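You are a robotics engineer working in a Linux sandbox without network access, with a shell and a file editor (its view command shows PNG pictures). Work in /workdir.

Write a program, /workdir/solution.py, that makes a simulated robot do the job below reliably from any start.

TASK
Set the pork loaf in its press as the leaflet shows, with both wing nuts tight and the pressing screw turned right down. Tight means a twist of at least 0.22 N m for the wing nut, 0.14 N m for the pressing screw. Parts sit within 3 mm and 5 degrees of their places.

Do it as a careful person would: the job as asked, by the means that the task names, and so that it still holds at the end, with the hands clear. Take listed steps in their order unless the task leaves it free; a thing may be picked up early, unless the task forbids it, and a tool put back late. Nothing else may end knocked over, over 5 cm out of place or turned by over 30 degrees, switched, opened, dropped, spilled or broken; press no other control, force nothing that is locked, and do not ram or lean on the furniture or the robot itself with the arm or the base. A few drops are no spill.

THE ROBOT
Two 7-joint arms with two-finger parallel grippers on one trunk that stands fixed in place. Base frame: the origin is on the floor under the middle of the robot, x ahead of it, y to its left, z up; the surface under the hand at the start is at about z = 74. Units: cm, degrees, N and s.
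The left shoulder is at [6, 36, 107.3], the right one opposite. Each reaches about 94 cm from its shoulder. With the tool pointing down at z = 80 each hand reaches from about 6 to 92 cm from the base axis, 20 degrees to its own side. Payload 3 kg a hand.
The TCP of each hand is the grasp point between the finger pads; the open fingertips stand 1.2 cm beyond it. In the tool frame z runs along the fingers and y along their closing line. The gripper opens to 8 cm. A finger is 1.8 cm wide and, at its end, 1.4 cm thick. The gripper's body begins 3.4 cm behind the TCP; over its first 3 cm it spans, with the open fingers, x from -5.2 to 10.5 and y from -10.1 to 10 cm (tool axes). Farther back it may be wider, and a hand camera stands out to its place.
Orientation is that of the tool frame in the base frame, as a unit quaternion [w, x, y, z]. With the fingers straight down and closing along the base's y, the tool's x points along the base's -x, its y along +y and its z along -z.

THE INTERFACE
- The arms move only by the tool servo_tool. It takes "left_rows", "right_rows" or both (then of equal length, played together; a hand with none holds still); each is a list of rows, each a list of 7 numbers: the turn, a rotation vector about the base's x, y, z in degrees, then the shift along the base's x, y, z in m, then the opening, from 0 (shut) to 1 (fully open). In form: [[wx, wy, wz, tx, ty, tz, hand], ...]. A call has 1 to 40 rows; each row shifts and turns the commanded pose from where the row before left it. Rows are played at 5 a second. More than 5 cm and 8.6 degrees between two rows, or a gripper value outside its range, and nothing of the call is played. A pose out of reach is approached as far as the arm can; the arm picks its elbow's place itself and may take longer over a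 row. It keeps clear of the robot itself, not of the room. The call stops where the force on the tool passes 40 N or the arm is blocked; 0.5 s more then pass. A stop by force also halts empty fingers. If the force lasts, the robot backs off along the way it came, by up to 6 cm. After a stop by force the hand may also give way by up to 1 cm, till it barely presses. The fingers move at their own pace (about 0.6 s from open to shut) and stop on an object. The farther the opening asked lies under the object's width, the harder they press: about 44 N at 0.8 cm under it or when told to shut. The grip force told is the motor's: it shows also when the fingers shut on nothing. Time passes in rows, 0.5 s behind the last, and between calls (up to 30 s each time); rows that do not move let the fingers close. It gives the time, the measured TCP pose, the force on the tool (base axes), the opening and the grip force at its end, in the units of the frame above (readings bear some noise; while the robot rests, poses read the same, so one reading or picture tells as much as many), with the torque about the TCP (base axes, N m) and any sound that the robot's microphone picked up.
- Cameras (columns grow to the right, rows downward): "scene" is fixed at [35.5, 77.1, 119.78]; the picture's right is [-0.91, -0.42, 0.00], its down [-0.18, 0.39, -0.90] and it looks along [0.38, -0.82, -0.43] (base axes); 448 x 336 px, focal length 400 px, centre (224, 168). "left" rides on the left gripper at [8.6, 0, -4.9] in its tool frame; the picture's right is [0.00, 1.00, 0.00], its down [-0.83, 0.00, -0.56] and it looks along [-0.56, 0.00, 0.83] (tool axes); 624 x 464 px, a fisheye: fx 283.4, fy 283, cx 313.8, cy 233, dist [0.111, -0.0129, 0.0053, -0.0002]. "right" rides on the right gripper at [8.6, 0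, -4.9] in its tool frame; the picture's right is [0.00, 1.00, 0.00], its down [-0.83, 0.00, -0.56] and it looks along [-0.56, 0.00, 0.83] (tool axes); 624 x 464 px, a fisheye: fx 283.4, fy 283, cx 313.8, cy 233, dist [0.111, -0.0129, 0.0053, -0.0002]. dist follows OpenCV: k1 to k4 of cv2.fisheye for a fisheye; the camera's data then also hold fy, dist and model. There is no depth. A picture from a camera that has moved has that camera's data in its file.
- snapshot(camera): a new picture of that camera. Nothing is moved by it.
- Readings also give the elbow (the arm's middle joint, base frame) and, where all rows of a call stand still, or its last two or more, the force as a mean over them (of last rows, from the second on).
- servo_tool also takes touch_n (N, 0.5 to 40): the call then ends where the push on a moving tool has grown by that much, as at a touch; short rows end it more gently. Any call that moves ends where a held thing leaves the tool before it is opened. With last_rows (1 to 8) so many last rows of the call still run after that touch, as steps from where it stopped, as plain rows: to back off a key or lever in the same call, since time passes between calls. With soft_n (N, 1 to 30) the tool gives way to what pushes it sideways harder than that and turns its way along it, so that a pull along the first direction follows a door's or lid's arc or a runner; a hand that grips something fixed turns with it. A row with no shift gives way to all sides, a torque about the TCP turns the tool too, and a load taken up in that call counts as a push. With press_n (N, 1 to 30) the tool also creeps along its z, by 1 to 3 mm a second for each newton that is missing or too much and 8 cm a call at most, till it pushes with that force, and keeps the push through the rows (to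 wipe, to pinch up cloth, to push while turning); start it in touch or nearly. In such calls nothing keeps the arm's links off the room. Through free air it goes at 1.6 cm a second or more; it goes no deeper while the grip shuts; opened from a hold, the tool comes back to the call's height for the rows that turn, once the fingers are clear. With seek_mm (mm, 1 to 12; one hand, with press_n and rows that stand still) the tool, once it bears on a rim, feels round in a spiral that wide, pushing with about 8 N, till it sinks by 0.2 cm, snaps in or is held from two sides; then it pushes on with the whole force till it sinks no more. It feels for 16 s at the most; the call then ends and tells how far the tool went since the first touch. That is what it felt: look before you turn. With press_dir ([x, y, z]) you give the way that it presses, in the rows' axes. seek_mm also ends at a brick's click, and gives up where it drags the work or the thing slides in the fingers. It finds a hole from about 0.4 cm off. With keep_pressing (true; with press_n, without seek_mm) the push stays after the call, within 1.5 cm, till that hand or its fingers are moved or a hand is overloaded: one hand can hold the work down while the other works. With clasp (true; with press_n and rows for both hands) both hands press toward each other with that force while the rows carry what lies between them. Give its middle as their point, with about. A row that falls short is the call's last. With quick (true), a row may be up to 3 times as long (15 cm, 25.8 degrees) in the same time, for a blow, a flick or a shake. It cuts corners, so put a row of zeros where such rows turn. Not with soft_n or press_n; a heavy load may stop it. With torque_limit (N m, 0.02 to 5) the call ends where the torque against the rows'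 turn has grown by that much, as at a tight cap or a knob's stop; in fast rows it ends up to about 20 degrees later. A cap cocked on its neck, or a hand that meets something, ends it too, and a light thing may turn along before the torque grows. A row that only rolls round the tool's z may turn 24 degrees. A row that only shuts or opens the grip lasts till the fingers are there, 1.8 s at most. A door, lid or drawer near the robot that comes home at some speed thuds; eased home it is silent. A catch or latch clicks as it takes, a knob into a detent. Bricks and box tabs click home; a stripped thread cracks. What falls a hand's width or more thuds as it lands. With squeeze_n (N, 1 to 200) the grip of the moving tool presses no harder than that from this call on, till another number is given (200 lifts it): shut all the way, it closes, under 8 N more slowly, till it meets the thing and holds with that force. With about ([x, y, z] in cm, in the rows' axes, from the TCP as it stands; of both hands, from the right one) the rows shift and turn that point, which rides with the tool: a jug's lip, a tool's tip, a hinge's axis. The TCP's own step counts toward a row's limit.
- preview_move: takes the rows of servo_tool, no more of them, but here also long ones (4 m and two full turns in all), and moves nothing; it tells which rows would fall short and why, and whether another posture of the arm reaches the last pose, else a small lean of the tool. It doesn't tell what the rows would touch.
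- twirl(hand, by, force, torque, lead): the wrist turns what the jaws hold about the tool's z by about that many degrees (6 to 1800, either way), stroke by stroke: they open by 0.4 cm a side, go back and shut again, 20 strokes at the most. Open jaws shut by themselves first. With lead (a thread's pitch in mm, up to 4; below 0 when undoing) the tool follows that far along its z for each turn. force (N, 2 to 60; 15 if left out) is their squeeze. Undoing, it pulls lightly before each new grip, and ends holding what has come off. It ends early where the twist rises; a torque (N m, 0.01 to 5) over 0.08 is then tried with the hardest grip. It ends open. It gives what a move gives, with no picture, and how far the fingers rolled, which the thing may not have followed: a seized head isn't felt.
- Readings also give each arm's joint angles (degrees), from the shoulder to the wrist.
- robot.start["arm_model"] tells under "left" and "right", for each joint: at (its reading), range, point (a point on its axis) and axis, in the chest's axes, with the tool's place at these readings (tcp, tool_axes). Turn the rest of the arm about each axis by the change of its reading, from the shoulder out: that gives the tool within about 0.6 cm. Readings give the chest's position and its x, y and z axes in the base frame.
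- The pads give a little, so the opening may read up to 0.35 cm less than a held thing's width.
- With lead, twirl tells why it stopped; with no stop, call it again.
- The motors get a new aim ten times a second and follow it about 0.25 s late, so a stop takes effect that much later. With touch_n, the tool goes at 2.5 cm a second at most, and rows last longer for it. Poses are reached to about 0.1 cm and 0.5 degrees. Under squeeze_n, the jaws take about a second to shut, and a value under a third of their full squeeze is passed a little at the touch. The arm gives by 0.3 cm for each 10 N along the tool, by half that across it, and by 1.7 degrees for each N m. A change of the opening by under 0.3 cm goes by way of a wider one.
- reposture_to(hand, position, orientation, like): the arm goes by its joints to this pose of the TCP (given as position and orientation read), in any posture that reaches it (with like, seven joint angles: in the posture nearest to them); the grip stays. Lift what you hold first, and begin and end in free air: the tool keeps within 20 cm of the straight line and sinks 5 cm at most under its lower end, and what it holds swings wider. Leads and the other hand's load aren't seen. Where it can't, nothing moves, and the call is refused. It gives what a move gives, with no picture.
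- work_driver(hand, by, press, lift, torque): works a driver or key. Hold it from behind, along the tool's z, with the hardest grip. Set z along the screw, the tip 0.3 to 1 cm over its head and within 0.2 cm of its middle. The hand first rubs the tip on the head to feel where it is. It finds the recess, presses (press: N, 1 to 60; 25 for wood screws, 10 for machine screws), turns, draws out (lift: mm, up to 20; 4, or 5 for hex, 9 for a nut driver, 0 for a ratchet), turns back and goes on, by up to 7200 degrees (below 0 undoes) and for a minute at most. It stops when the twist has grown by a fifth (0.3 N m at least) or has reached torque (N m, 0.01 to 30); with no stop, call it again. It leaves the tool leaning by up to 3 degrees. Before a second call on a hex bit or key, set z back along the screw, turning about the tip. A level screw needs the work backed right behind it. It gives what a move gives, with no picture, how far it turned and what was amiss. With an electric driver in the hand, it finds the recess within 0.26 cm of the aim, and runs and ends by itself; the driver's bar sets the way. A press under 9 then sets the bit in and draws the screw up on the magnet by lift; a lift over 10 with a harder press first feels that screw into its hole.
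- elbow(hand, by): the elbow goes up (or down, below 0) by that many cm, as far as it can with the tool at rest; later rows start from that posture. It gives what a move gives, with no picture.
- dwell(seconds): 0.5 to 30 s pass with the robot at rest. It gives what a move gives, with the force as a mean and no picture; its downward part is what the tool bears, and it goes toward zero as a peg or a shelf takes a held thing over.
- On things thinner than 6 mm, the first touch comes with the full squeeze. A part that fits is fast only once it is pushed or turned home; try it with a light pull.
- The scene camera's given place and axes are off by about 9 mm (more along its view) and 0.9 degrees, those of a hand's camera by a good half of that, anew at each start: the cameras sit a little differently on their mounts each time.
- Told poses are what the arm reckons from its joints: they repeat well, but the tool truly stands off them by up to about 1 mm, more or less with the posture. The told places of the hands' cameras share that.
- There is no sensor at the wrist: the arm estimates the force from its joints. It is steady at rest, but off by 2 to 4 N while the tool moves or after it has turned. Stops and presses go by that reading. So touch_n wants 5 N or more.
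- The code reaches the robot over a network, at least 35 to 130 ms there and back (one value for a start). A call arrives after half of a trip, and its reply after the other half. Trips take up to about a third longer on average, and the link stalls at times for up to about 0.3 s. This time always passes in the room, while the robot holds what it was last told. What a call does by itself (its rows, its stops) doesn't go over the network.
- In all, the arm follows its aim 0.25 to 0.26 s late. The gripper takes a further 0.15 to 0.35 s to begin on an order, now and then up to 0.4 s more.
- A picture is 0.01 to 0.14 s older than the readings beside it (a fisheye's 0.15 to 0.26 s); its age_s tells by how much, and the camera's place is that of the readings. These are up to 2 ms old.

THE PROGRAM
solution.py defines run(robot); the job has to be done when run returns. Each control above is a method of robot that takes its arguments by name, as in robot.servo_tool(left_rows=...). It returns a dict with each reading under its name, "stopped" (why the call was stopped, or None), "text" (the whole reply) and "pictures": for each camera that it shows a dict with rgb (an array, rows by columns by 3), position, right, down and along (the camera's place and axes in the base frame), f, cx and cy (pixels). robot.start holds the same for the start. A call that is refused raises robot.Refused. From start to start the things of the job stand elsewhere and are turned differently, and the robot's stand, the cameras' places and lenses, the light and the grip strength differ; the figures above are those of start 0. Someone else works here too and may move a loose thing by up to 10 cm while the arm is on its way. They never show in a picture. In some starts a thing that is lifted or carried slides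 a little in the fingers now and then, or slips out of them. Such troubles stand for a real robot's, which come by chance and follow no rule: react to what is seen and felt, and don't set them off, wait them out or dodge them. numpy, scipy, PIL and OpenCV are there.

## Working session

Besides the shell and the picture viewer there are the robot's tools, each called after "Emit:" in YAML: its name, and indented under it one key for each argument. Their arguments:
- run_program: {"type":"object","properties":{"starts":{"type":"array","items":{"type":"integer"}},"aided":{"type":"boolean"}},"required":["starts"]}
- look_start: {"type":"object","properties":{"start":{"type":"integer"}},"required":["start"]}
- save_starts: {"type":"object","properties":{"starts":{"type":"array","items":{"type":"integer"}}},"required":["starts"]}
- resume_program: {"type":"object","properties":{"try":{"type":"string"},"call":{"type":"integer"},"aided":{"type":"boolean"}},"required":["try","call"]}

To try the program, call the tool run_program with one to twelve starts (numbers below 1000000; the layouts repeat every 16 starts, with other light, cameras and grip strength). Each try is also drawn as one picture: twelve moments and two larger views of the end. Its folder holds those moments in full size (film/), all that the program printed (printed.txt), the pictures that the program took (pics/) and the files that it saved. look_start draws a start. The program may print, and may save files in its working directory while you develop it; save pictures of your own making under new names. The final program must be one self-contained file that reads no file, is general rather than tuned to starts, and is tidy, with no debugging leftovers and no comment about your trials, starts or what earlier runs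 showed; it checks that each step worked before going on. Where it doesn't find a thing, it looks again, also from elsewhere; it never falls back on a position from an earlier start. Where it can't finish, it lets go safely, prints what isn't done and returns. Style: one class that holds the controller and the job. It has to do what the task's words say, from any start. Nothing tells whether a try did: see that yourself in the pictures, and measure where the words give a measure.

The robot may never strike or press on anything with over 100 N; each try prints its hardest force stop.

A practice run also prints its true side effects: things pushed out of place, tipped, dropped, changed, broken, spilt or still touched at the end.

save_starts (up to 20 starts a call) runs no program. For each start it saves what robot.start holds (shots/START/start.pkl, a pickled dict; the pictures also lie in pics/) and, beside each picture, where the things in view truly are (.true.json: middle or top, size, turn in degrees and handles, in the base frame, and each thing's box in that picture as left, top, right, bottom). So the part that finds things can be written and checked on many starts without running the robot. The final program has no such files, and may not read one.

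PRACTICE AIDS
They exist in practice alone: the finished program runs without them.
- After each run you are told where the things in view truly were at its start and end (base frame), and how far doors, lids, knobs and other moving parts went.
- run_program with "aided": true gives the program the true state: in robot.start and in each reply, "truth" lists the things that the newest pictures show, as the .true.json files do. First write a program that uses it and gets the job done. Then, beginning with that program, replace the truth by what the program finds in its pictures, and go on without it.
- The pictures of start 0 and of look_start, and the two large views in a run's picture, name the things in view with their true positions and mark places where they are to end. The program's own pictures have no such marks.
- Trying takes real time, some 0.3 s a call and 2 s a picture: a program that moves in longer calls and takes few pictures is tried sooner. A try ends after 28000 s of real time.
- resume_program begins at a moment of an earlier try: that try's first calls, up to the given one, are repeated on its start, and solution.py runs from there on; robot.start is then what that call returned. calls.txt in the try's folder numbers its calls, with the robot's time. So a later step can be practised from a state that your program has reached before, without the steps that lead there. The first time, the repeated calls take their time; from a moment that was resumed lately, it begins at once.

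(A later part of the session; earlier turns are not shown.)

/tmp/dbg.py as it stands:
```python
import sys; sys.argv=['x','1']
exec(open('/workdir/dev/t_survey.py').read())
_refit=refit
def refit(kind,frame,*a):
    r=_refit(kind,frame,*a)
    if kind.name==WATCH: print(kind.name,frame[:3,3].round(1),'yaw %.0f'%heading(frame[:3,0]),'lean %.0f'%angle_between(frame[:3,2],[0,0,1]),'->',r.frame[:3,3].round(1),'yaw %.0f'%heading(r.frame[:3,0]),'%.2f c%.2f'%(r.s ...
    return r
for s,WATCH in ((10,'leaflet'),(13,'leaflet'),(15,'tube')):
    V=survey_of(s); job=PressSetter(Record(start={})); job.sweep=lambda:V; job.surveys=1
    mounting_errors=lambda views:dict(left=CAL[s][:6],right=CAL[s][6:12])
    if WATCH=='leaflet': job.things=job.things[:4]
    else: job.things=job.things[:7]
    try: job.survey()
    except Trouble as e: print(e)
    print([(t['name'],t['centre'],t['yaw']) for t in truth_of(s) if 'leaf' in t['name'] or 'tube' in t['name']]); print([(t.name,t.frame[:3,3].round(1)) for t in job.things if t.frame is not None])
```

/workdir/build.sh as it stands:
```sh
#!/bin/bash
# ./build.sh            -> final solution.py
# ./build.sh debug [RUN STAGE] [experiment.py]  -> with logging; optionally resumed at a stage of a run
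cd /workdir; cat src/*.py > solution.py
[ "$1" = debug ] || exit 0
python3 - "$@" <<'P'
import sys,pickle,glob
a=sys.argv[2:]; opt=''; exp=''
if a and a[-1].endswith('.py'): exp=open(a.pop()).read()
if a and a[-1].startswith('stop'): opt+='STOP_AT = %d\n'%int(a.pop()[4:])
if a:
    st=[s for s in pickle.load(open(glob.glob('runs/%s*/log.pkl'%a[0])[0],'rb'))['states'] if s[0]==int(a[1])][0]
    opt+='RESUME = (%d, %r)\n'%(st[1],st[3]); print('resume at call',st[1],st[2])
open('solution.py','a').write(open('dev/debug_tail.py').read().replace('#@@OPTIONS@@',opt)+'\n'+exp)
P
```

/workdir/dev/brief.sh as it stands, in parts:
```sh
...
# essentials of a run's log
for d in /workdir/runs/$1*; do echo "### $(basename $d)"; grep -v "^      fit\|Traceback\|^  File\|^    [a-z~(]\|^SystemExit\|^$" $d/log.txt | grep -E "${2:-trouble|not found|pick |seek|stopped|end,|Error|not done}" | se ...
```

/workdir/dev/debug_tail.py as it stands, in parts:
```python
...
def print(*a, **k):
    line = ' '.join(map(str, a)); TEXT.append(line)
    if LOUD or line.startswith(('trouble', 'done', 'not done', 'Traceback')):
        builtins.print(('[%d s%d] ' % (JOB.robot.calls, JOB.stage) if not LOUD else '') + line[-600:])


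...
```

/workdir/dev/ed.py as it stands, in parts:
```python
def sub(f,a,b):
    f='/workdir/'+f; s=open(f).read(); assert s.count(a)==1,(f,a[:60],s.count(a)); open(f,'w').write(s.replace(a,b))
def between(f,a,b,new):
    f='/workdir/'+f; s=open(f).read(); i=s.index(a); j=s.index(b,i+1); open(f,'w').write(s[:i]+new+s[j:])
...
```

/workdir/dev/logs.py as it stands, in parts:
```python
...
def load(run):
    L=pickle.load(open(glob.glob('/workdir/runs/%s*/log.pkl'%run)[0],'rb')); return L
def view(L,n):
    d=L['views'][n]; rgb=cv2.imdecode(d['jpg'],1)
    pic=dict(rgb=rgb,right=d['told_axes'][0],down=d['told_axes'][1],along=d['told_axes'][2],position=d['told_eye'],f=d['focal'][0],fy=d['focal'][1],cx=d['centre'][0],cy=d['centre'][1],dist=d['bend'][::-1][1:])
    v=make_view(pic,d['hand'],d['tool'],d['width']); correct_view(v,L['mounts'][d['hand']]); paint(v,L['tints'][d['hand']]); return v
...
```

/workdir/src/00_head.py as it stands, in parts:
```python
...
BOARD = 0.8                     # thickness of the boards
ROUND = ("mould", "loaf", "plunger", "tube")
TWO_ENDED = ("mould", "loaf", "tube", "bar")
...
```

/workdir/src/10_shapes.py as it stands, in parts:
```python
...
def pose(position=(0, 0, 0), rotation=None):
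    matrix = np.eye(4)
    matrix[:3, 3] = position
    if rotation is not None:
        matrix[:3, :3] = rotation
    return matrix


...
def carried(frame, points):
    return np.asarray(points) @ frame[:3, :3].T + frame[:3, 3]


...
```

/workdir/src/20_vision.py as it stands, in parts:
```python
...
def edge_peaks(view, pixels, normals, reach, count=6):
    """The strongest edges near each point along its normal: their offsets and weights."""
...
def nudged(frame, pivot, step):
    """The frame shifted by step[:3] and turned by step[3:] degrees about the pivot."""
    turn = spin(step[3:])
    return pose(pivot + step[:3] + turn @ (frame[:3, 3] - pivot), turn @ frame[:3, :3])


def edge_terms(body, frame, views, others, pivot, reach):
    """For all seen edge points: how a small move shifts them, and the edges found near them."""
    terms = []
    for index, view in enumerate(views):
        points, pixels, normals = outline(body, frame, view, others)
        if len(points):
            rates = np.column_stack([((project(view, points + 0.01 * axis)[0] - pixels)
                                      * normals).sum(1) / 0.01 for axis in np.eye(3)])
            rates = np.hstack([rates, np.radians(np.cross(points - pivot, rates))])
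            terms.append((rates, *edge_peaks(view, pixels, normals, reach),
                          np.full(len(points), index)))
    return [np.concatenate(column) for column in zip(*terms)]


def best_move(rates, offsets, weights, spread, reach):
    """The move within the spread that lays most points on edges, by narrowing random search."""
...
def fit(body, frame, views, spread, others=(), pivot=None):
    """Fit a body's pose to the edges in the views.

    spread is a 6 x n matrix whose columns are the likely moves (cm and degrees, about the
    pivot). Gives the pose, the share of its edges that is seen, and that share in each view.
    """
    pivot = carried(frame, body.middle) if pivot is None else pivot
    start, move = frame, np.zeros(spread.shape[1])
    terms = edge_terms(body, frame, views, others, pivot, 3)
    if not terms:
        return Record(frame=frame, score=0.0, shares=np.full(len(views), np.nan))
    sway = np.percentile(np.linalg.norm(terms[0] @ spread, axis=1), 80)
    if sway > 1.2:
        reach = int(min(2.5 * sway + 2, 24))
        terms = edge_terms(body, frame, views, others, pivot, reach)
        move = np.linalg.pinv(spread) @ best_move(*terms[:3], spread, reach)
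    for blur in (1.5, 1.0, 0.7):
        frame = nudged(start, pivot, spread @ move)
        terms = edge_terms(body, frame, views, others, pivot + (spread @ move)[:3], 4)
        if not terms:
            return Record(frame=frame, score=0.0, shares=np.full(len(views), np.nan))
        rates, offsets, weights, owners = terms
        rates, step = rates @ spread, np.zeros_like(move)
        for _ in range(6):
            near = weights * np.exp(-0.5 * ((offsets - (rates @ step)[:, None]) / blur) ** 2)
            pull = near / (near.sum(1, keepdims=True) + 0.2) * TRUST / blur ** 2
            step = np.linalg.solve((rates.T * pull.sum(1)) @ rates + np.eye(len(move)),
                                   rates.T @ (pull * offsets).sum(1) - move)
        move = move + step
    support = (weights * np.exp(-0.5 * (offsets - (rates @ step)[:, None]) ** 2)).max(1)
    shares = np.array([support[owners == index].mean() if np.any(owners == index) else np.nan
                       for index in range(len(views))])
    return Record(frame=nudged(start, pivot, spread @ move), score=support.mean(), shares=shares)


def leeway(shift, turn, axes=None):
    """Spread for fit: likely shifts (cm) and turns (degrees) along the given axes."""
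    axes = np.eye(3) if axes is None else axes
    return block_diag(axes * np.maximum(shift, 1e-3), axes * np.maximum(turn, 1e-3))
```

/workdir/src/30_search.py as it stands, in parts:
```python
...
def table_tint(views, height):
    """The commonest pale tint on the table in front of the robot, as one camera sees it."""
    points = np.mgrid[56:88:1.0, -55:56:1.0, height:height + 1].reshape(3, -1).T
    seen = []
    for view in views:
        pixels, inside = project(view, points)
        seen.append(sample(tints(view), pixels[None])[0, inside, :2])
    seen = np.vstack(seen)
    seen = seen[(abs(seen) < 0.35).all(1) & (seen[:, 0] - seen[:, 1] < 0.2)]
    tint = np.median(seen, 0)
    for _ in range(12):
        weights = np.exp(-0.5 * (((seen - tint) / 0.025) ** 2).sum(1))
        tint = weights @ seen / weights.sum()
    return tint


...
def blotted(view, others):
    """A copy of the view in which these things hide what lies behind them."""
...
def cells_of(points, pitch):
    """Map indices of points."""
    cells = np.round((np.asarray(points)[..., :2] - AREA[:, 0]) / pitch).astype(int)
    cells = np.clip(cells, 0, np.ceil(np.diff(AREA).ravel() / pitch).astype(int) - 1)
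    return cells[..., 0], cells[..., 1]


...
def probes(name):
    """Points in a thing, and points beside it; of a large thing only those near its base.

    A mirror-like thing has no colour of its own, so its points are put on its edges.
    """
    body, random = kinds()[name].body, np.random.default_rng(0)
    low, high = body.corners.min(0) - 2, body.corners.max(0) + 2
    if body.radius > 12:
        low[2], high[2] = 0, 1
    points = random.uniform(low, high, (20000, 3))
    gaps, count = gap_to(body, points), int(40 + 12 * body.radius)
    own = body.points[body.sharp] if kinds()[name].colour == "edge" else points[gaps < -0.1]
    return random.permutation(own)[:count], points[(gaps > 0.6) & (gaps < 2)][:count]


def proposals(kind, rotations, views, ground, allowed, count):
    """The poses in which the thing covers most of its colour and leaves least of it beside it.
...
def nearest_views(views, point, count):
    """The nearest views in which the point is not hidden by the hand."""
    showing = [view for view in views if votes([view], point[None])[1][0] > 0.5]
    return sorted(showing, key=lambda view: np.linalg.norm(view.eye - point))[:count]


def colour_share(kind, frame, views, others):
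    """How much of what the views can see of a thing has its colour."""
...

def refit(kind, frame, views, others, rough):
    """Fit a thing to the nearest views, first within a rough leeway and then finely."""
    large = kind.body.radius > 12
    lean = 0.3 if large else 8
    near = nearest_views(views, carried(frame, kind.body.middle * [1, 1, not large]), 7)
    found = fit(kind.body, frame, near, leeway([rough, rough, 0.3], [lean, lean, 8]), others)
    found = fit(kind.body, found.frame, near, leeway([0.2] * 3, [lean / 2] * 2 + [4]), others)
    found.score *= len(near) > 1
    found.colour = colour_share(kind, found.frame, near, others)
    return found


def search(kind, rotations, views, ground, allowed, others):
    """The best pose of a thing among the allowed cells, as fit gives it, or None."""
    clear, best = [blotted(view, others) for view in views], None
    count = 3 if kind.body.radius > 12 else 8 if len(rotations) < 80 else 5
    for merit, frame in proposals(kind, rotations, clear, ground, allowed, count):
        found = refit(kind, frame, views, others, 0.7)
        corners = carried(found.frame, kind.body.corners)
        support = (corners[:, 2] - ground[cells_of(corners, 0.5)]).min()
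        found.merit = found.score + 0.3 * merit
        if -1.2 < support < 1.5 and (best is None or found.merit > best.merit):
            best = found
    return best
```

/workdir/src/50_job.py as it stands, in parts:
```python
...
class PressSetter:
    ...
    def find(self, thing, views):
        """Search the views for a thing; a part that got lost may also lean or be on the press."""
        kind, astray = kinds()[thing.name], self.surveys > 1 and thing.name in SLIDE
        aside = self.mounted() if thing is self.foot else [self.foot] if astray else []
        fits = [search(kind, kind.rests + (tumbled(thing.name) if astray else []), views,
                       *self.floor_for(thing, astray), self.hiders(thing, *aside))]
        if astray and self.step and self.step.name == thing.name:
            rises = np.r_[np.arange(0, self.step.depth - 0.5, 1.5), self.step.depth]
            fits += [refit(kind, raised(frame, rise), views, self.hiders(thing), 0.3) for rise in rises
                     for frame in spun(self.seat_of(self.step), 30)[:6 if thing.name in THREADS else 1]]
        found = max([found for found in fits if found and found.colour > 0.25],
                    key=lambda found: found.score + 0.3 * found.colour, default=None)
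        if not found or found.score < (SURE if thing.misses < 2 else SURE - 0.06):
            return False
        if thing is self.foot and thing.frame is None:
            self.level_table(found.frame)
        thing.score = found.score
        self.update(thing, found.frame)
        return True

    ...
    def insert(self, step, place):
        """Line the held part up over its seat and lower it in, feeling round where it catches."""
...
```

```bash
cd /workdir && sed -i 's/^for s,WATCH/import env; env.refit=refit\nfor s,WATCH/' /tmp/dbg.py && OMP_NUM_THREADS=1 python3 /tmp/dbg.py; python3 - <<'P'
import pickle,numpy as np
for s in (10,11,13,15): print(s,[(n,f[:3,3].round(1)) for n,f in pickle.load(open(f'/workdir/dev/found{s}.pkl','rb'))[0] if n in('leaflet','tube')])
P
```

```text
leaflet [107.   5.  74.] yaw 99 lean 0 -> [106.4   4.5  74.4] yaw 94 0.29 c0.89
leaflet [106.5   5.   74. ] yaw 102 lean 0 -> [105.2   4.3  74.7] yaw 92 0.33 c0.87
leaflet [107.   5.  74.] yaw 96 lean 0 -> [105.5   4.6  74.5] yaw 93 0.32 c0.88
not found: leaflet
[('spacer tube', [67.1, 20.6, 80.8], -87.0), ('spacer tube', [79.0, 21.3, 80.8], -87.0)]
[('board', array([ 69.7, -29.7,  74. ])), ('board', array([72.4, 31.3, 74. ])), ('foot', array([73.8,  1.1, 74. ]))]
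leaflet [106.    1.5  74. ] yaw 93 lean 0 -> [105.5   0.2  74. ] yaw 88 0.30 c0.87
leaflet [107.   2.  74.] yaw 96 lean 0 -> [105.4   2.2  74.3] yaw 91 0.26 c0.87
leaflet [106.    0.5  74. ] yaw 90 lean 0 -> [104.7   0.4  74.1] yaw 88 0.30 c0.84
not found: leaflet
[('spacer tube', [64.3, 23.8, 80.8], -84.0), ('spacer tube', [76.2, 25.1, 80.8], -84.0)]
[('board', array([ 70.9, -26. ,  74. ])), ('board', array([69.2, 35. , 74. ])), ('foot', array([76.4,  7.4, 74. ]))]
tube [79.5 21.  74.8] yaw 0 lean 0 -> [79.4 21.1 74.9] yaw 2 0.68 c0.70
tube [67.  21.  74.8] yaw 0 lean 0 -> [67.4 20.6 74.8] yaw 5 0.81 c0.54
tube [ 56.5 -18.5  74. ] yaw 0 lean 0 -> [ 56.4 -18.2  74.4] yaw -6 0.18 c0.52
tube [80.  29.5 74.8] yaw 0 lean 0 -> [79.7 28.5 74.1] yaw -2 0.17 c0.13
tube [ 48.  -52.1  74.9] yaw 56 lean 90 -> [ 48. -54.  76.] yaw 65 0.18 c0.49
tube [ 47.6 -52.9  74.9] yaw 64 lean 90 -> [ 48.  -54.   76.1] yaw 67 0.19 c0.49
tube [ 49.6 -48.5  74.9] yaw 24 lean 90 -> [ 48.8 -49.   74. ] yaw 22 0.13 c0.61
tube [ 84.3 -30.4  74.9] yaw 168 lean 90 -> [ 81.7 -30.3  76.1] yaw 164 0.76 c0.00
tube [ 48.7 -55.3  74.9] yaw 152 lean 90 -> [ 47.9 -55.1  74.4] yaw 155 0.09 c0.43
tube [ 49.4 -55.6  74.9] yaw 160 lean 90 -> [ 49.  -55.6  75.1] yaw 164 0.13 c0.45
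tube [ 51.5 -37.5  74. ] yaw 0 lean 0 -> [ 50.  -37.4  74. ] yaw -3 0.15 c0.45
tube [ 50.3 -55.4  74.9] yaw 168 lean 90 -> [ 50.5 -56.1  74.6] yaw -177 0.31 c0.57
tube [ 82.9 -31.6  74.9] yaw 160 lean 90 -> [ 82.  -30.5  75.1] yaw 165 0.92 c0.00
tube [79.5 26.  74.8] yaw 0 lean 0 -> [78.2 27.4 74.9] yaw 0 0.17 c0.22
not found: tube
[('spacer tube', [67.4, 20.7, 80.8], -88.0), ('spacer tube', [79.4, 21.1, 80.8], -88.0)]
[('board', array([ 71. , -25.8,  74. ])), ('board', array([73.1, 31.3, 74. ])), ('leaflet', array([102. ,   3.2,  74. ])), ('foot', array([68.7,  2.3, 74. ])), ('bar', array([ 81.8, -27. ,  75.3])), ('loaf', array([83.7, 28.6, 74.8]))]
10 [('leaflet', array([105.2,   4.3,  74.7])), ('tube', array([67. , 20.5, 74.8])), ('tube', array([78.9, 21.2, 74.8]))]
11 [('leaflet', array([105.5,  -1.3,  74.3])), ('tube', array([76.3, 14.9, 74.9])), ('tube', array([64.4, 16.1, 74.9]))]
13 [('leaflet', array([105.5,   0.2,  74. ])), ('tube', array([76.2, 25.1, 74.8])), ('tube', array([64.3, 23.8, 74.8]))]
15 [('leaflet', array([101.9,   3.1,  74.3])), ('tube', array([67.4, 20.6, 74.8])), ('tube', array([79.4, 21. , 74.9]))]
```

```bash
cd /workdir && python3 - <<'P'
import sys; sys.path.insert(0,'dev')
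from ed import *
S='src/30_search.py'
between(S,"def refit(","    return best\n",'''def refit(kind, frame, views, others, rough):
    """Fit a thing to the nearest views, roughly and then finely; no score without its colour."""
    large = kind.body.radius > LARGE
    lean = 0.3 if large else 8
    near = nearest_views(views, carried(frame, kind.body.middle * [1, 1, not large]), 7)
    found = fit(kind.body, frame, near, leeway([rough, rough, 0.3], [lean, lean, 8]), others)
    found = fit(kind.body, found.frame, near, leeway([0.2] * 3, [lean / 2] * 2 + [4]), others)
    found.colour = colour_share(kind, found.frame, near, others)
    found.score *= min(1, found.count / 120) * (len(near) > 1 and found.colour > 0.25)
    return found


def search(kind, rotations, views, ground, allowed, others):
    """The best pose of a thing among the allowed cells, as refit gives it, or None."""
    clear, best = [blotted(view, others) for view in views], None
    count = 3 if kind.body.radius > LARGE else 8 if len(rotations) < 80 else 5
    starts = itertools.product(proposals(kind, rotations, clear, ground, allowed, count),
                               (-3.5, 0, 3.5) if kind.name == "leaflet" else (0,))
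    for (merit, frame), across in starts:
        found = refit(kind, frame @ pose((0, across, 0)), views, others, 0.7)
        corners = carried(found.frame, kind.body.corners)
        support = (corners[:, 2] - ground[cells_of(corners, 0.5)]).min()
        found.merit = found.score + 0.3 * merit
        if -1.2 < support < 1.5 and (best is None or found.merit > best.merit):
            best = found
''')
sub(S,"if body.radius > 12:","if body.radius > LARGE:")
sub('src/00_head.py','ROUND = (','LARGE = 12.0                    # radius above which a thing can only lie flat\nROUND = (')
V='src/20_vision.py'
s=open('/workdir/'+V).read()
s=s.replace("return Record(frame=frame, score=0.0, shares=np.full(len(views), np.nan))","return Record(frame=frame, score=0.0, count=0)")
s=s.replace('''    shares = np.array([support[owners == index].mean() if np.any(owners == index) else np.nan
                       for index in range(len(views))])
    return Record(frame=nudged(start, pivot, spread @ move), score=support.mean(), shares=shares)''','''    return Record(frame=nudged(start, pivot, spread @ move), score=support.mean(), count=len(rates))''')
s=s.replace("        rates, offsets, weights, owners = terms\n","        rates, offsets, weights = terms\n").replace("best_move(*terms[:3], spread","best_move(*terms, spread")
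s=s.replace("    for index, view in enumerate(views):\n        points, pixels","    for view in views:\n        points, pixels")
s=s.replace('''            terms.append((rates, *edge_peaks(view, pixels, normals, reach),
                          np.full(len(points), index)))''','''            terms.append((rates, *edge_peaks(view, pixels, normals, reach)))''')
s=s.replace("Gives the pose, the share of its edges that is seen, and that share in each view.","Gives the pose, the share of its edge points that lie on edges, and their number.")
open('/workdir/'+V,'w').write(s)
sub(J,'''        found = max([found for found in fits if found and found.colour > 0.25],
                    key=lambda found: found.score + 0.3 * found.colour, default=None)''','''        found = max(filter(None, fits), key=lambda found: found.score + 0.3 * found.colour, default=None)''')
P
grep -n "shares" src/*.py | grep -v "^src/30\|^src/40" ; export OMP_NUM_THREADS=1; (python3 dev/t_survey.py 1 10 11 13 15 0 > /tmp/a.txt 2>&1 &) ; python3 dev/t_survey.py 2 0 7 15 > /tmp/b.txt 2>&1; sleep 5; cat /tmp/a.txt /tmp/b.txt
```

```text
10 30s boa 0.63 c0.93 !e0.3 t0 y0 boa 0.69 c0.90 lea 0.66 c0.88 foo 0.58 c0.98 bar 0.79 c0.94 !e0.3 t2 y-0 loa 0.67 c0.66 tub 0.83 c0.57 tub 0.77 c0.79 nut 0.61 c0.99 !e0.3 t0 y-0 nut 0.58 c0.82 !e0.3 t0 y-1 scr 0.65 c0.71 !e0.3 t0 y0 plu 0.72 c0.96 mou 0.82 c0.71
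11 31s boa 0.72 c0.92 boa 0.68 c0.87 lea 0.75 c0.82 foo 0.57 c0.98 bar 0.81 c0.85 loa 0.66 c0.80 tub 0.80 c0.74 tub 0.77 c0.45 nut 0.61 c0.80 nut 0.61 c0.86 scr 0.61 c0.79 plu 0.69 c0.87 mou 0.76 c0.55
13 32s boa 0.70 c0.92 boa 0.65 c0.95 lea 0.69 c0.88 foo 0.65 c0.98 bar 0.88 c0.98 loa 0.68 c0.71 tub 0.79 c0.69 tub 0.83 c0.39 nut 0.66 c0.97 nut 0.66 c0.97 scr 0.65 c0.64 plu 0.79 c0.97 mou 0.64 c0.53
15 33s boa 0.66 c0.94 boa 0.67 c0.89 lea 0.71 c0.71 foo 0.63 c0.98 bar 0.76 c0.98 loa 0.56 c0.80 tub 0.81 c0.54 tub 0.68 c0.70 nut 0.61 c0.82 nut 0.59 c0.90 scr 0.64 c0.79 plu 0.78 c0.99 mou 0.73 c0.55
0 30s boa 0.69 c0.91 boa 0.63 c0.90 lea 0.79 c0.74 foo 0.58 c0.97 bar 0.82 c0.95 !e0.1 t3 y0 loa 0.59 c0.87 tub 0.73 c0.48 tub 0.62 c0.77 nut 0.59 c0.81 nut 0.58 c0.81 scr 0.45 c0.67 !e0.2 t4 y1 plu 0.74 c0.98 mou 0.69 c0.50
0 74s boa 0.69 c0.91 boa 0.63 c0.90 lea 0.79 c0.74 foo 0.58 c0.97 bar 0.82 c0.95 !e0.1 t3 y0 loa 0.59 c0.86 tub 0.73 c0.48 tub 0.62 c0.77 nut 0.59 c0.81 nut 0.60 c0.80 scr 0.45 c0.66 !e0.2 t5 y1 plu 0.74 c0.98 mou 0.69 c0.50
7 73s boa 0.70 c0.89 !e60.8 t0 y8 boa 0.69 c0.89 lea 0.74 c0.85 foo 0.63 c0.99 bar 0.85 c0.99 loa 0.65 c0.85 tub 0.80 c0.75 tub 0.78 c0.45 nut 0.64 c0.90 nut 0.62 c0.94 scr 0.69 c0.69 plu 0.56 c0.92 mou 0.58 c0.48
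15 72s boa 0.66 c0.94 boa 0.67 c0.89 lea 0.71 c0.71 foo 0.63 c0.98 bar 0.76 c0.98 loa 0.57 c0.78 tub 0.81 c0.54 tub 0.68 c0.70 nut 0.61 c0.82 nut 0.60 c0.90 scr 0.64 c0.78 plu 0.79 c0.99 mou 0.73 c0.55
```

```bash
cd /workdir && sed -i 's/found.colour > 0.25)/found.colour > 0.18)/' src/30_search.py && ./build.sh debug && python3 -c "
import ast;ast.parse(open('/workdir/solution.py').read())" && python3 -m pyflakes solution.py 2>/dev/null | head
```

```text
(no output)
```

Emit:
run_program:
  starts: [16,19,20,22]

```text
start 16: the program ran to its end; ended at 802 s after 430 calls; force stops 0; side effects: none; picture: runs/018_start16/film.png
truly, at the start (base frame, cm): press foot middle [63.9, -1.8, 82.0], turned 24.0 degrees; steel mould middle [75.9, 24.0, 79.3], turned 18.0 degrees; wrapped pork loaf middle [80.3, 35.5, 78.7], turned -158.0 degrees; press plunger middle [56.0, 35.2, 75.9], turned 47.0 degrees; cross bar middle [72.0, -24.6, 75.4], turned 90.0 degrees; spacer tube middle [64.5, 17.9, 80.8], turned -90.0 degrees; spacer tube middle [76.4, 18.0, 80.8], turned -90.0 degrees; wing nut middle [55.6, -27.4, 75.1], turned 36.0 degrees; wing nut middle [71.8, -37.3, 75.9], turned -168.0 degrees; pressing screw middle [63.4, -13.5, 75.4], turned 152.0 degrees; bamboo board middle [70.4, 28.5, 75.9], turned -90.0 degrees; bamboo board middle [71.0, -31.0, 75.7], turned -90.0 degrees
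truly, at the end (base frame, cm): press foot middle [63.9, 0.5, 82.0], turned 25.0 degrees; steel mould middle [63.9, 0.5, 79.7], turned -145.0 degrees; press plunger middle [63.8, 0.5, 84.5], turned -72.0 degrees; cross bar middle [63.9, 0.5, 87.8], turned 25.0 degrees; spacer tube middle [57.6, -2.5, 81.2], turned -109.0 degrees; spacer tube middle [70.2, 3.5, 81.2], turned -98.0 degrees; wing nut middle [70.2, 3.5, 89.5], turned -49.0 degrees; wing nut middle [57.5, -2.5, 89.5], turned 128.0 degrees; pressing screw middle [63.9, 0.5, 89.0], turned -164.0 degrees; bamboo board middle [71.0, -31.0, 75.7], turned -90.0 degrees; bamboo board middle [70.4, 28.5, 75.9], turned -90.0 degrees
[430 s14] done: the loaf is in the press, and the nuts and the screw are tight

start 19: the program ran to its end; ended at 722 s after 426 calls; force stops 0; side effects: none; picture: runs/018_start19/film.png
truly, at the start (base frame, cm): press foot middle [63.6, -1.2, 82.0], turned -87.0 degrees; steel mould middle [79.9, 26.3, 79.3], turned -35.0 degrees; wrapped pork loaf middle [82.8, 40.5, 78.7], turned -155.0 degrees; press plunger middle [62.4, 33.6, 76.3], turned -147.0 degrees; cross bar middle [55.4, -33.8, 75.1], turned 126.0 degrees; spacer tube middle [66.2, 17.9, 80.8], turned -86.0 degrees; spacer tube middle [78.2, 18.7, 80.8], turned -86.0 degrees; wing nut middle [69.6, -34.1, 75.9], turned -154.0 degrees; wing nut middle [68.0, -47.7, 75.9], turned -102.0 degrees; pressing screw middle [54.7, -19.8, 77.0], turned 168.0 degrees; bamboo board middle [71.5, 28.8, 75.9], turned -86.0 degrees; bamboo board middle [70.4, -33.9, 75.7], turned -80.0 degrees; leaflet middle [97.9, -4.7, 87.3], turned -92.0 degrees
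truly, at the end (base frame, cm): press foot middle [63.6, -1.3, 82.0], turned -87.0 degrees; steel mould middle [63.7, -1.3, 79.7], turned -116.0 degrees; press plunger middle [63.7, -1.3, 84.5], turned -154.0 degrees; cross bar middle [63.7, -1.3, 87.8], turned -87.0 degrees; spacer tube middle [63.3, 5.7, 81.2], turned -99.0 degrees; spacer tube middle [63.9, -8.2, 81.2], turned -101.0 degrees; wing nut middle [63.3, 5.7, 90.0], turned 157.0 degrees; wing nut middle [64.0, -8.3, 89.5], turned -45.0 degrees; pressing screw middle [54.7, -19.8, 77.0], turned 168.0 degrees; bamboo board middle [70.4, -33.9, 75.7], turned -80.0 degrees; bamboo board middle [71.5, 28.8, 75.9], turned -86.0 degrees
[112 s7] trouble: the foot is not seen where it was
[335 s11] trouble: the nut is tight before it is down
[387 s11] trouble: the nut is tight before it is down
[413 s11] trouble: the right arm did not get where it was sent
[415 s11] trouble: the right arm did not get where it was sent
[417 s11] trouble: the right arm did not get where it was sent
[419 s11] trouble: the right arm did not get where it was sent
[421 s11] trouble: the right arm did not get where it was sent
[423 s11] trouble: the right arm did not get where it was sent
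[425 s11] trouble: the right arm did not get where it was sent
[426 s11] not done: tighten the nut; put the screw in place; tighten the screw; move the hands clear

start 20: the program ran to its end; ended at 498 s after 244 calls; force stops 0; side effects: none; picture: runs/018_start20/film.png
truly, at the start (base frame, cm): press foot middle [69.3, 17.2, 82.0], turned -176.0 degrees; steel mould middle [80.2, 47.4, 79.3], turned 38.0 degrees; wrapped pork loaf middle [71.1, 51.5, 78.7], turned -174.0 degrees; press plunger middle [58.5, 36.0, 76.3], turned -179.0 degrees; cross bar middle [58.0, -29.1, 75.2], turned 102.0 degrees; spacer tube middle [64.4, 34.6, 80.8], turned -84.0 degrees; spacer tube middle [76.3, 35.8, 80.8], turned -84.0 degrees; wing nut middle [59.3, 7.7, 75.1], turned -141.0 degrees; wing nut middle [67.4, -24.9, 75.9], turned 17.0 degrees; pressing screw middle [72.8, 2.8, 78.2], turned 168.0 degrees; bamboo board middle [72.8, -13.5, 75.7], turned -94.0 degrees; bamboo board middle [69.3, 45.6, 75.9], turned -84.0 degrees
truly, at the end (base frame, cm): press foot middle [63.8, 14.4, 82.0], turned 157.0 degrees; steel mould middle [63.9, 14.5, 79.7], turned 107.0 degrees; press plunger middle [63.8, 14.5, 84.5], turned -4.0 degrees; cross bar middle [58.0, -29.1, 75.2], turned 102.0 degrees; spacer tube middle [70.3, 11.7, 81.2], turned -96.0 degrees; spacer tube middle [57.4, 17.2, 81.2], turned -100.0 degrees; wing nut middle [59.3, 7.7, 75.1], turned -141.0 degrees; wing nut middle [67.4, -24.9, 75.9], turned 17.0 degrees; pressing screw middle [72.8, 2.8, 78.2], turned 168.0 degrees; bamboo board middle [69.3, 45.6, 75.9], turned -84.0 degrees
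[35 s1] trouble: things near the foot are not where they were
[97 s2] trouble: the mould does not go in
[103 s2] trouble: something is in the way of the mould
[109 s2] trouble: something is in the way of the mould
[115 s2] trouble: something is in the way of the mould
[227 s7] trouble: the left arm did not get where it was sent
[229 s7] trouble: the left arm did not get where it was sent
[231 s7] trouble: the left arm did not get where it was sent
[233 s7] trouble: the left arm did not get where it was sent
[235 s7] trouble: the left arm did not get where it was sent
[237 s7] trouble: the left arm did not get where it was sent
[239 s7] trouble: the left arm did not get where it was sent
[241 s7] trouble: the left arm did not get where it was sent
[243 s7] trouble: the left arm did not get where it was sent
[244 s7] not done: put the bar in place; put the nut in place; tighten the nut; put the nut in place; tighten the nut; put the screw in place; tighten the screw; move the hands clear

start 22: the program ran to its end; ended at 677 s after 402 calls; force stops 0; side effects: none; picture: runs/018_start22/film.png
truly, at the start (base frame, cm): press foot middle [79.8, 8.9, 82.0], turned 95.0 degrees; steel mould middle [56.5, 25.6, 79.0], turned 165.0 degrees; wrapped pork loaf middle [75.9, 39.6, 78.7], turned 81.0 degrees; press plunger middle [82.8, 28.5, 76.3], turned -90.0 degrees; cross bar middle [60.8, -39.8, 74.6], turned -19.0 degrees; spacer tube middle [65.0, 26.5, 80.8], turned -90.0 degrees; spacer tube middle [77.0, 26.5, 80.8], turned -90.0 degrees; wing nut middle [62.5, -15.2, 75.9], turned 142.0 degrees; wing nut middle [54.9, -29.1, 75.1], turned -63.0 degrees; pressing screw middle [63.9, -0.1, 77.0], turned -23.0 degrees; bamboo board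 middle [71.0, -21.0, 75.7], turned -90.0 degrees; bamboo board middle [71.0, 37.0, 75.9], turned -90.0 degrees
truly, at the end (base frame, cm): press foot middle [67.3, 9.9, 82.0], turned 111.0 degrees; steel mould middle [67.3, 9.9, 79.7], turned -176.0 degrees; press plunger middle [67.3, 10.0, 84.5], turned -99.0 degrees; cross bar middle [67.3, 9.9, 87.8], turned 112.0 degrees; spacer tube middle [64.7, 16.4, 81.2], turned -91.0 degrees; spacer tube middle [69.8, 3.3, 81.2], turned -105.0 degrees; wing nut middle [69.8, 3.3, 90.1], turned 26.0 degrees; wing nut middle [54.9, -29.1, 75.1], turned -63.0 degrees; pressing screw middle [63.9, -0.1, 77.0], turned -23.0 degrees; bamboo board middle [71.0, 37.0, 75.9], turned -90.0 degrees; bamboo board middle [71.0, -21.0, 75.7], turned -90.0 degrees
[22 s1] trouble: not found: leaflet
[60 s1] trouble: things near the foot are not where they were
[238 s9] trouble: the nut is tight before it is down
[296 s9] trouble: the nut is tight before it is down
[330 s9] trouble: the nut is tight before it is down
[367 s9] trouble: the nut is tight before it is down
[393 s9] trouble: the right arm did not get where it was sent
[395 s9] trouble: the right arm did not get where it was sent
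[397 s9] trouble: the right arm did not get where it was sent
[399 s9] trouble: the right arm did not get where it was sent
[401 s9] trouble: the right arm did not get where it was sent
[402 s9] not done: tighten the nut; put the nut in place; tighten the nut; put the screw in place; tighten the screw; move the hands clear
```

```bash
cd /workdir; grep -v "fit#" runs/018_start19/log.txt | sed -n '/stage 10/,$p' | sed 's/stopped in row \([0-9]*\) ([a-z]* hand)/row\1/; s/the force on the tool changed.*/touch/; s/it sank and bears.*/sank/; s/; the commanded.*//; s/, .press_dir.: \[0, 0, -1\]//' | cut -c1-150 | head -120
```

```text
[289 t517] == stage 10 install nut
[289 t517]  pick nut right cost 0.5 lean 0 grip [0.   0.   1.85] 4.15 skew 0 final True
[293 t524]    play {'touch_n': 7.0} r p[ 69.62 -34.15  76.62] F[ 0.3  0.3 -0.3] Tz0.05 w5.61  
[294 t526]    shut r p[ 69.64 -34.2   76.67] F[ 0.4  0.2 -0.4] Tz-0.03 w4.05 G39
[295 t528]  picked r p[ 69.63 -34.18  80.8 ] F[ 0.4  0.5 -1.3] Tz-0.12 w4.05
[297 t534]    aim [63.49  5.73 89.09] hold [-0.03 -0.01  1.83] part [-0.14  0.01  3.75] lean 0.7
[299 t536]    aim [63.49  5.74 89.07] hold [ 0.01 -0.02  1.84] part [ 0.03 -0.04  1.8 ] lean 0.3
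[301 t539]    play {'touch_n': 8.0} r p[63.44  5.74 91.8 ] F[-1.  -1.3  0.1] Tz-0.12 w4.05 row6: touch
[302 t541]    play {'press_n': 9, 'seek_mm': 3} r p[63.38  5.67 90.99] F[-1.4 -0.5  0.9] Tz-0.02 w4.05 row1: sank
[303 t543]    play {'touch_n': 8.0} r p[63.38  5.67 90.99] F[0.9 0.2 0.7] Tz-0.06 w4.05 row4: touch
[303 t543]    letgo nut part [63.37  5.65 89.15] seat [63.49  5.74 89.07] r p[63.38  5.67 90.99] F[0.9 0.2 0.7] Tz-0.06 w4.05
[306 t546] == stage 11 turn_home nut
[309 t553]    play {'touch_n': 7.0} r p[63.36  5.68 90.84] F[0.3 0.6 0.7] Tz0.19 w5.64  
[310 t554]    shut r p[63.36  5.72 90.85] F[0.3 2.2 0.2] Tz0.04 w1.70 G39
[311 t559]    ROLL -180 -179.8 J7 44 | r p[63.37  5.71 90.79] F[0.2 1.  4.3] Tz0.08 w1.70 
[315 t565]    shut r p[63.34  5.73 90.78] F[-0.1  3.  -0.6] Tz-0.04 w1.70 G38
[316 t569]    ROLL -180 -180.6 J7 44 | r p[63.4   5.73 90.75] F[ 1.5 -4.5  5. ] Tz0.31 w1.70 
[317 t570]    ROLL -1 -0.9 J7 45 | r p[63.4   5.73 90.75] F[ 1.7 -4.7  4.7] Tz0.37 w1.70 
[318 t571]    ROLL -1 -0.8 J7 46 | r p[63.4   5.73 90.75] F[ 1.8 -4.6  4.4] Tz0.38 w1.70 
[319 t572]    ROLL -1 -0.9 J7 47 | r p[63.4   5.73 90.75] F[ 1.2 -4.6  4.1] Tz0.20 w1.70 
[320 t574]    ROLL -1 -0.9 J7 48 | r p[63.4   5.73 90.75] F[ 1.  -4.6  4.6] Tz0.39 w1.70 
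[321 t575]    ROLL -1 -1.3 J7 49 | r p[63.4   5.73 90.75] F[ 1.1 -4.7  4.1] Tz0.32 w1.70 
[322 t576]    ROLL -1 -0.9 J7 50 | r p[63.4   5.73 90.75] F[ 0.9 -4.4  4.1] Tz0.34 w1.70 
[323 t577]    ROLL -1 -1.0 J7 51 | r p[63.4   5.73 90.75] F[ 1.  -4.9  4.3] Tz0.30 w1.70 
[324 t578]    ROLL -1 -0.9 J7 51 | r p[63.4   5.73 90.75] F[ 0.9 -4.8  4.1] Tz0.29 w1.70 
[325 t579]    ROLL -1 -1.1 J7 52 | r p[63.4   5.73 90.75] F[ 0.7 -4.2  3.9] Tz0.23 w1.70 
[326 t581]    ROLL -1 -0.9 J7 53 | r p[63.4   5.73 90.75] F[ 0.8 -4.7  4.7] Tz0.25 w1.70 
[327 t582]    ROLL -1 -0.9 J7 54 | r p[63.4   5.73 90.75] F[ 0.8 -4.9  5.1] Tz0.42 w1.70 
[328 t583]    ROLL -1 -1.0 J7 55 | r p[63.4   5.73 90.75] F[ 0.8 -5.1  5.3] Tz0.36 w1.70 
[329 t584]    ROLL -1 -1.1 J7 56 | r p[63.4   5.73 90.75] F[ 0.8 -5.1  6.2] Tz0.26 w1.70 
[330 t585]    ROLL -1 -1.2 J7 57 | r p[63.4   5.73 90.74] F[ 0.2 -4.5  6.9] Tz0.32 w1.70 
[331 t586]    ROLL -1 -1.1 J7 58 | r p[63.4   5.73 90.74] F[ 0.3 -4.8  6.4] Tz0.60 w1.70 
[332 t588]    ROLL -1 -0.9 J7 59 | r p[63.4   5.73 90.74] F[ 0.1 -4.7  6.1] Tz0.54 w1.70 
trouble: the nut is tight before it is down
[360 t625] survey v68 3s table 73.97 boa[ 70.4 -34.   74.6] boa[71.5 28.7 74.6] lea[98.  -4.7 87.5] foo[63.7 -1.3 82. ] scr[ 54.8 -19.9  77. ] peg[78.
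[363 t634]    play {'touch_n': 7.0} r p[63.35  5.61 90.87] F[-3.   0.5 -0.3] Tz-0.15 w5.61  
[364 t635]    shut r p[63.37  5.7  90.86] F[-1.4  2.9  0. ] Tz0.00 w1.67 G40
[365 t638]    ROLL -165 -165.2 J7 34 | r p[63.3   5.73 90.81] F[ 0.  -1.4  5.6] Tz0.10 w1.67 
[369 t644]    shut r p[63.35  5.72 90.78] F[ 0.6 -1.1  0.1] Tz-0.23 w1.67 G39
[370 t648]    ROLL -180 -179.8 J7 34 | r p[63.31  5.73 90.72] F[0.2 0.4 5.8] Tz0.38 w1.67 
[371 t649]    ROLL -1 -0.6 J7 35 | r p[63.31  5.73 90.72] F[0.3 1.  6. ] Tz0.50 w1.67 
[372 t650]    ROLL -1 -1.3 J7 36 | r p[63.31  5.73 90.72] F[0.  0.1 5.8] Tz0.39 w1.67 
[373 t651]    ROLL -1 -0.9 J7 37 | r p[63.31  5.73 90.72] F[ 0.  -0.3  5.7] Tz0.36 w1.67 
[374 t652]    ROLL -1 -1.2 J7 38 | r p[63.31  5.73 90.72] F[0.  0.1 6.1] Tz0.32 w1.67 
[375 t654]    ROLL -1 -0.6 J7 38 | r p[63.32  5.73 90.72] F[ 0.  -0.1  6.3] Tz0.40 w1.67 
[376 t655]    ROLL -1 -1.1 J7 39 | r p[63.32  5.73 90.72] F[ 0.1 -0.1  6.5] Tz0.38 w1.67 
[377 t656]    ROLL -1 -1.0 J7 40 | r p[63.32  5.73 90.72] F[ 0.3 -0.4  6.8] Tz0.35 w1.67 
[378 t657]    ROLL -1 -1.0 J7 41 | r p[63.32  5.73 90.72] F[ 0.3 -0.3  6.8] Tz0.33 w1.67 
[379 t658]    ROLL -1 -0.8 J7 42 | r p[63.32  5.73 90.71] F[-0.4 -0.8  7.1] Tz0.41 w1.67 
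[380 t659]    ROLL -1 -1.2 J7 43 | r p[63.32  5.73 90.71] F[-0.9 -0.7  6.6] Tz0.39 w1.67 
[381 t660]    ROLL -1 -0.9 J7 44 | r p[63.32  5.73 90.71] F[-0.7 -0.2  6.9] Tz0.28 w1.67 
[382 t662]    ROLL -1 -1.1 J7 45 | r p[63.32  5.73 90.71] F[-1.3 -0.5  6.4] Tz0.39 w1.67 
[383 t663]    ROLL -1 -1.1 J7 46 | r p[63.32  5.73 90.71] F[-1.1 -0.7  6.3] Tz0.47 w1.67 
[384 t664]    ROLL -1 -1.0 J7 47 | r p[63.33  5.73 90.71] F[-1.2 -0.7  6.3] Tz0.54 w1.67 
trouble: the nut is tight before it is down
[412 t702] survey v84 2s table 73.97 boa[ 70.4 -34.   74.6] boa[71.5 28.7 74.6] lea[98.  -4.8 87.2] foo[63.7 -1.3 82. ] scr[ 54.8 -19.9  77. ] peg[78.
trouble: the right arm did not get where it was sent
trouble: the right arm did not get where it was sent
trouble: the right arm did not get where it was sent
trouble: the right arm did not get where it was sent
trouble: the right arm did not get where it was sent
trouble: the right arm did not get where it was sent
trouble: the right arm did not get where it was sent
not done: tighten the nut; put the screw in place; tighten the screw; move the hands clear
[426 t722] end, cpu 54
```

```bash
cd /workdir && ls && wc -l src/*.py && ls runs | tail
```

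```text
build.sh
dev
pics
runs
shots
solution.py
src
start0
v
   37 src/00_head.py
  180 src/10_shapes.py
  106 src/15_parts.py
  182 src/20_vision.py
   59 src/25_calibration.py
  204 src/30_search.py
  187 src/40_arms.py
  207 src/45_plans.py
  700 src/50_job.py
 1862 total
012_start3
013_start3
014_start3
015_start3
016_start3
017_start3
018_start16
018_start19
018_start20
018_start22
```

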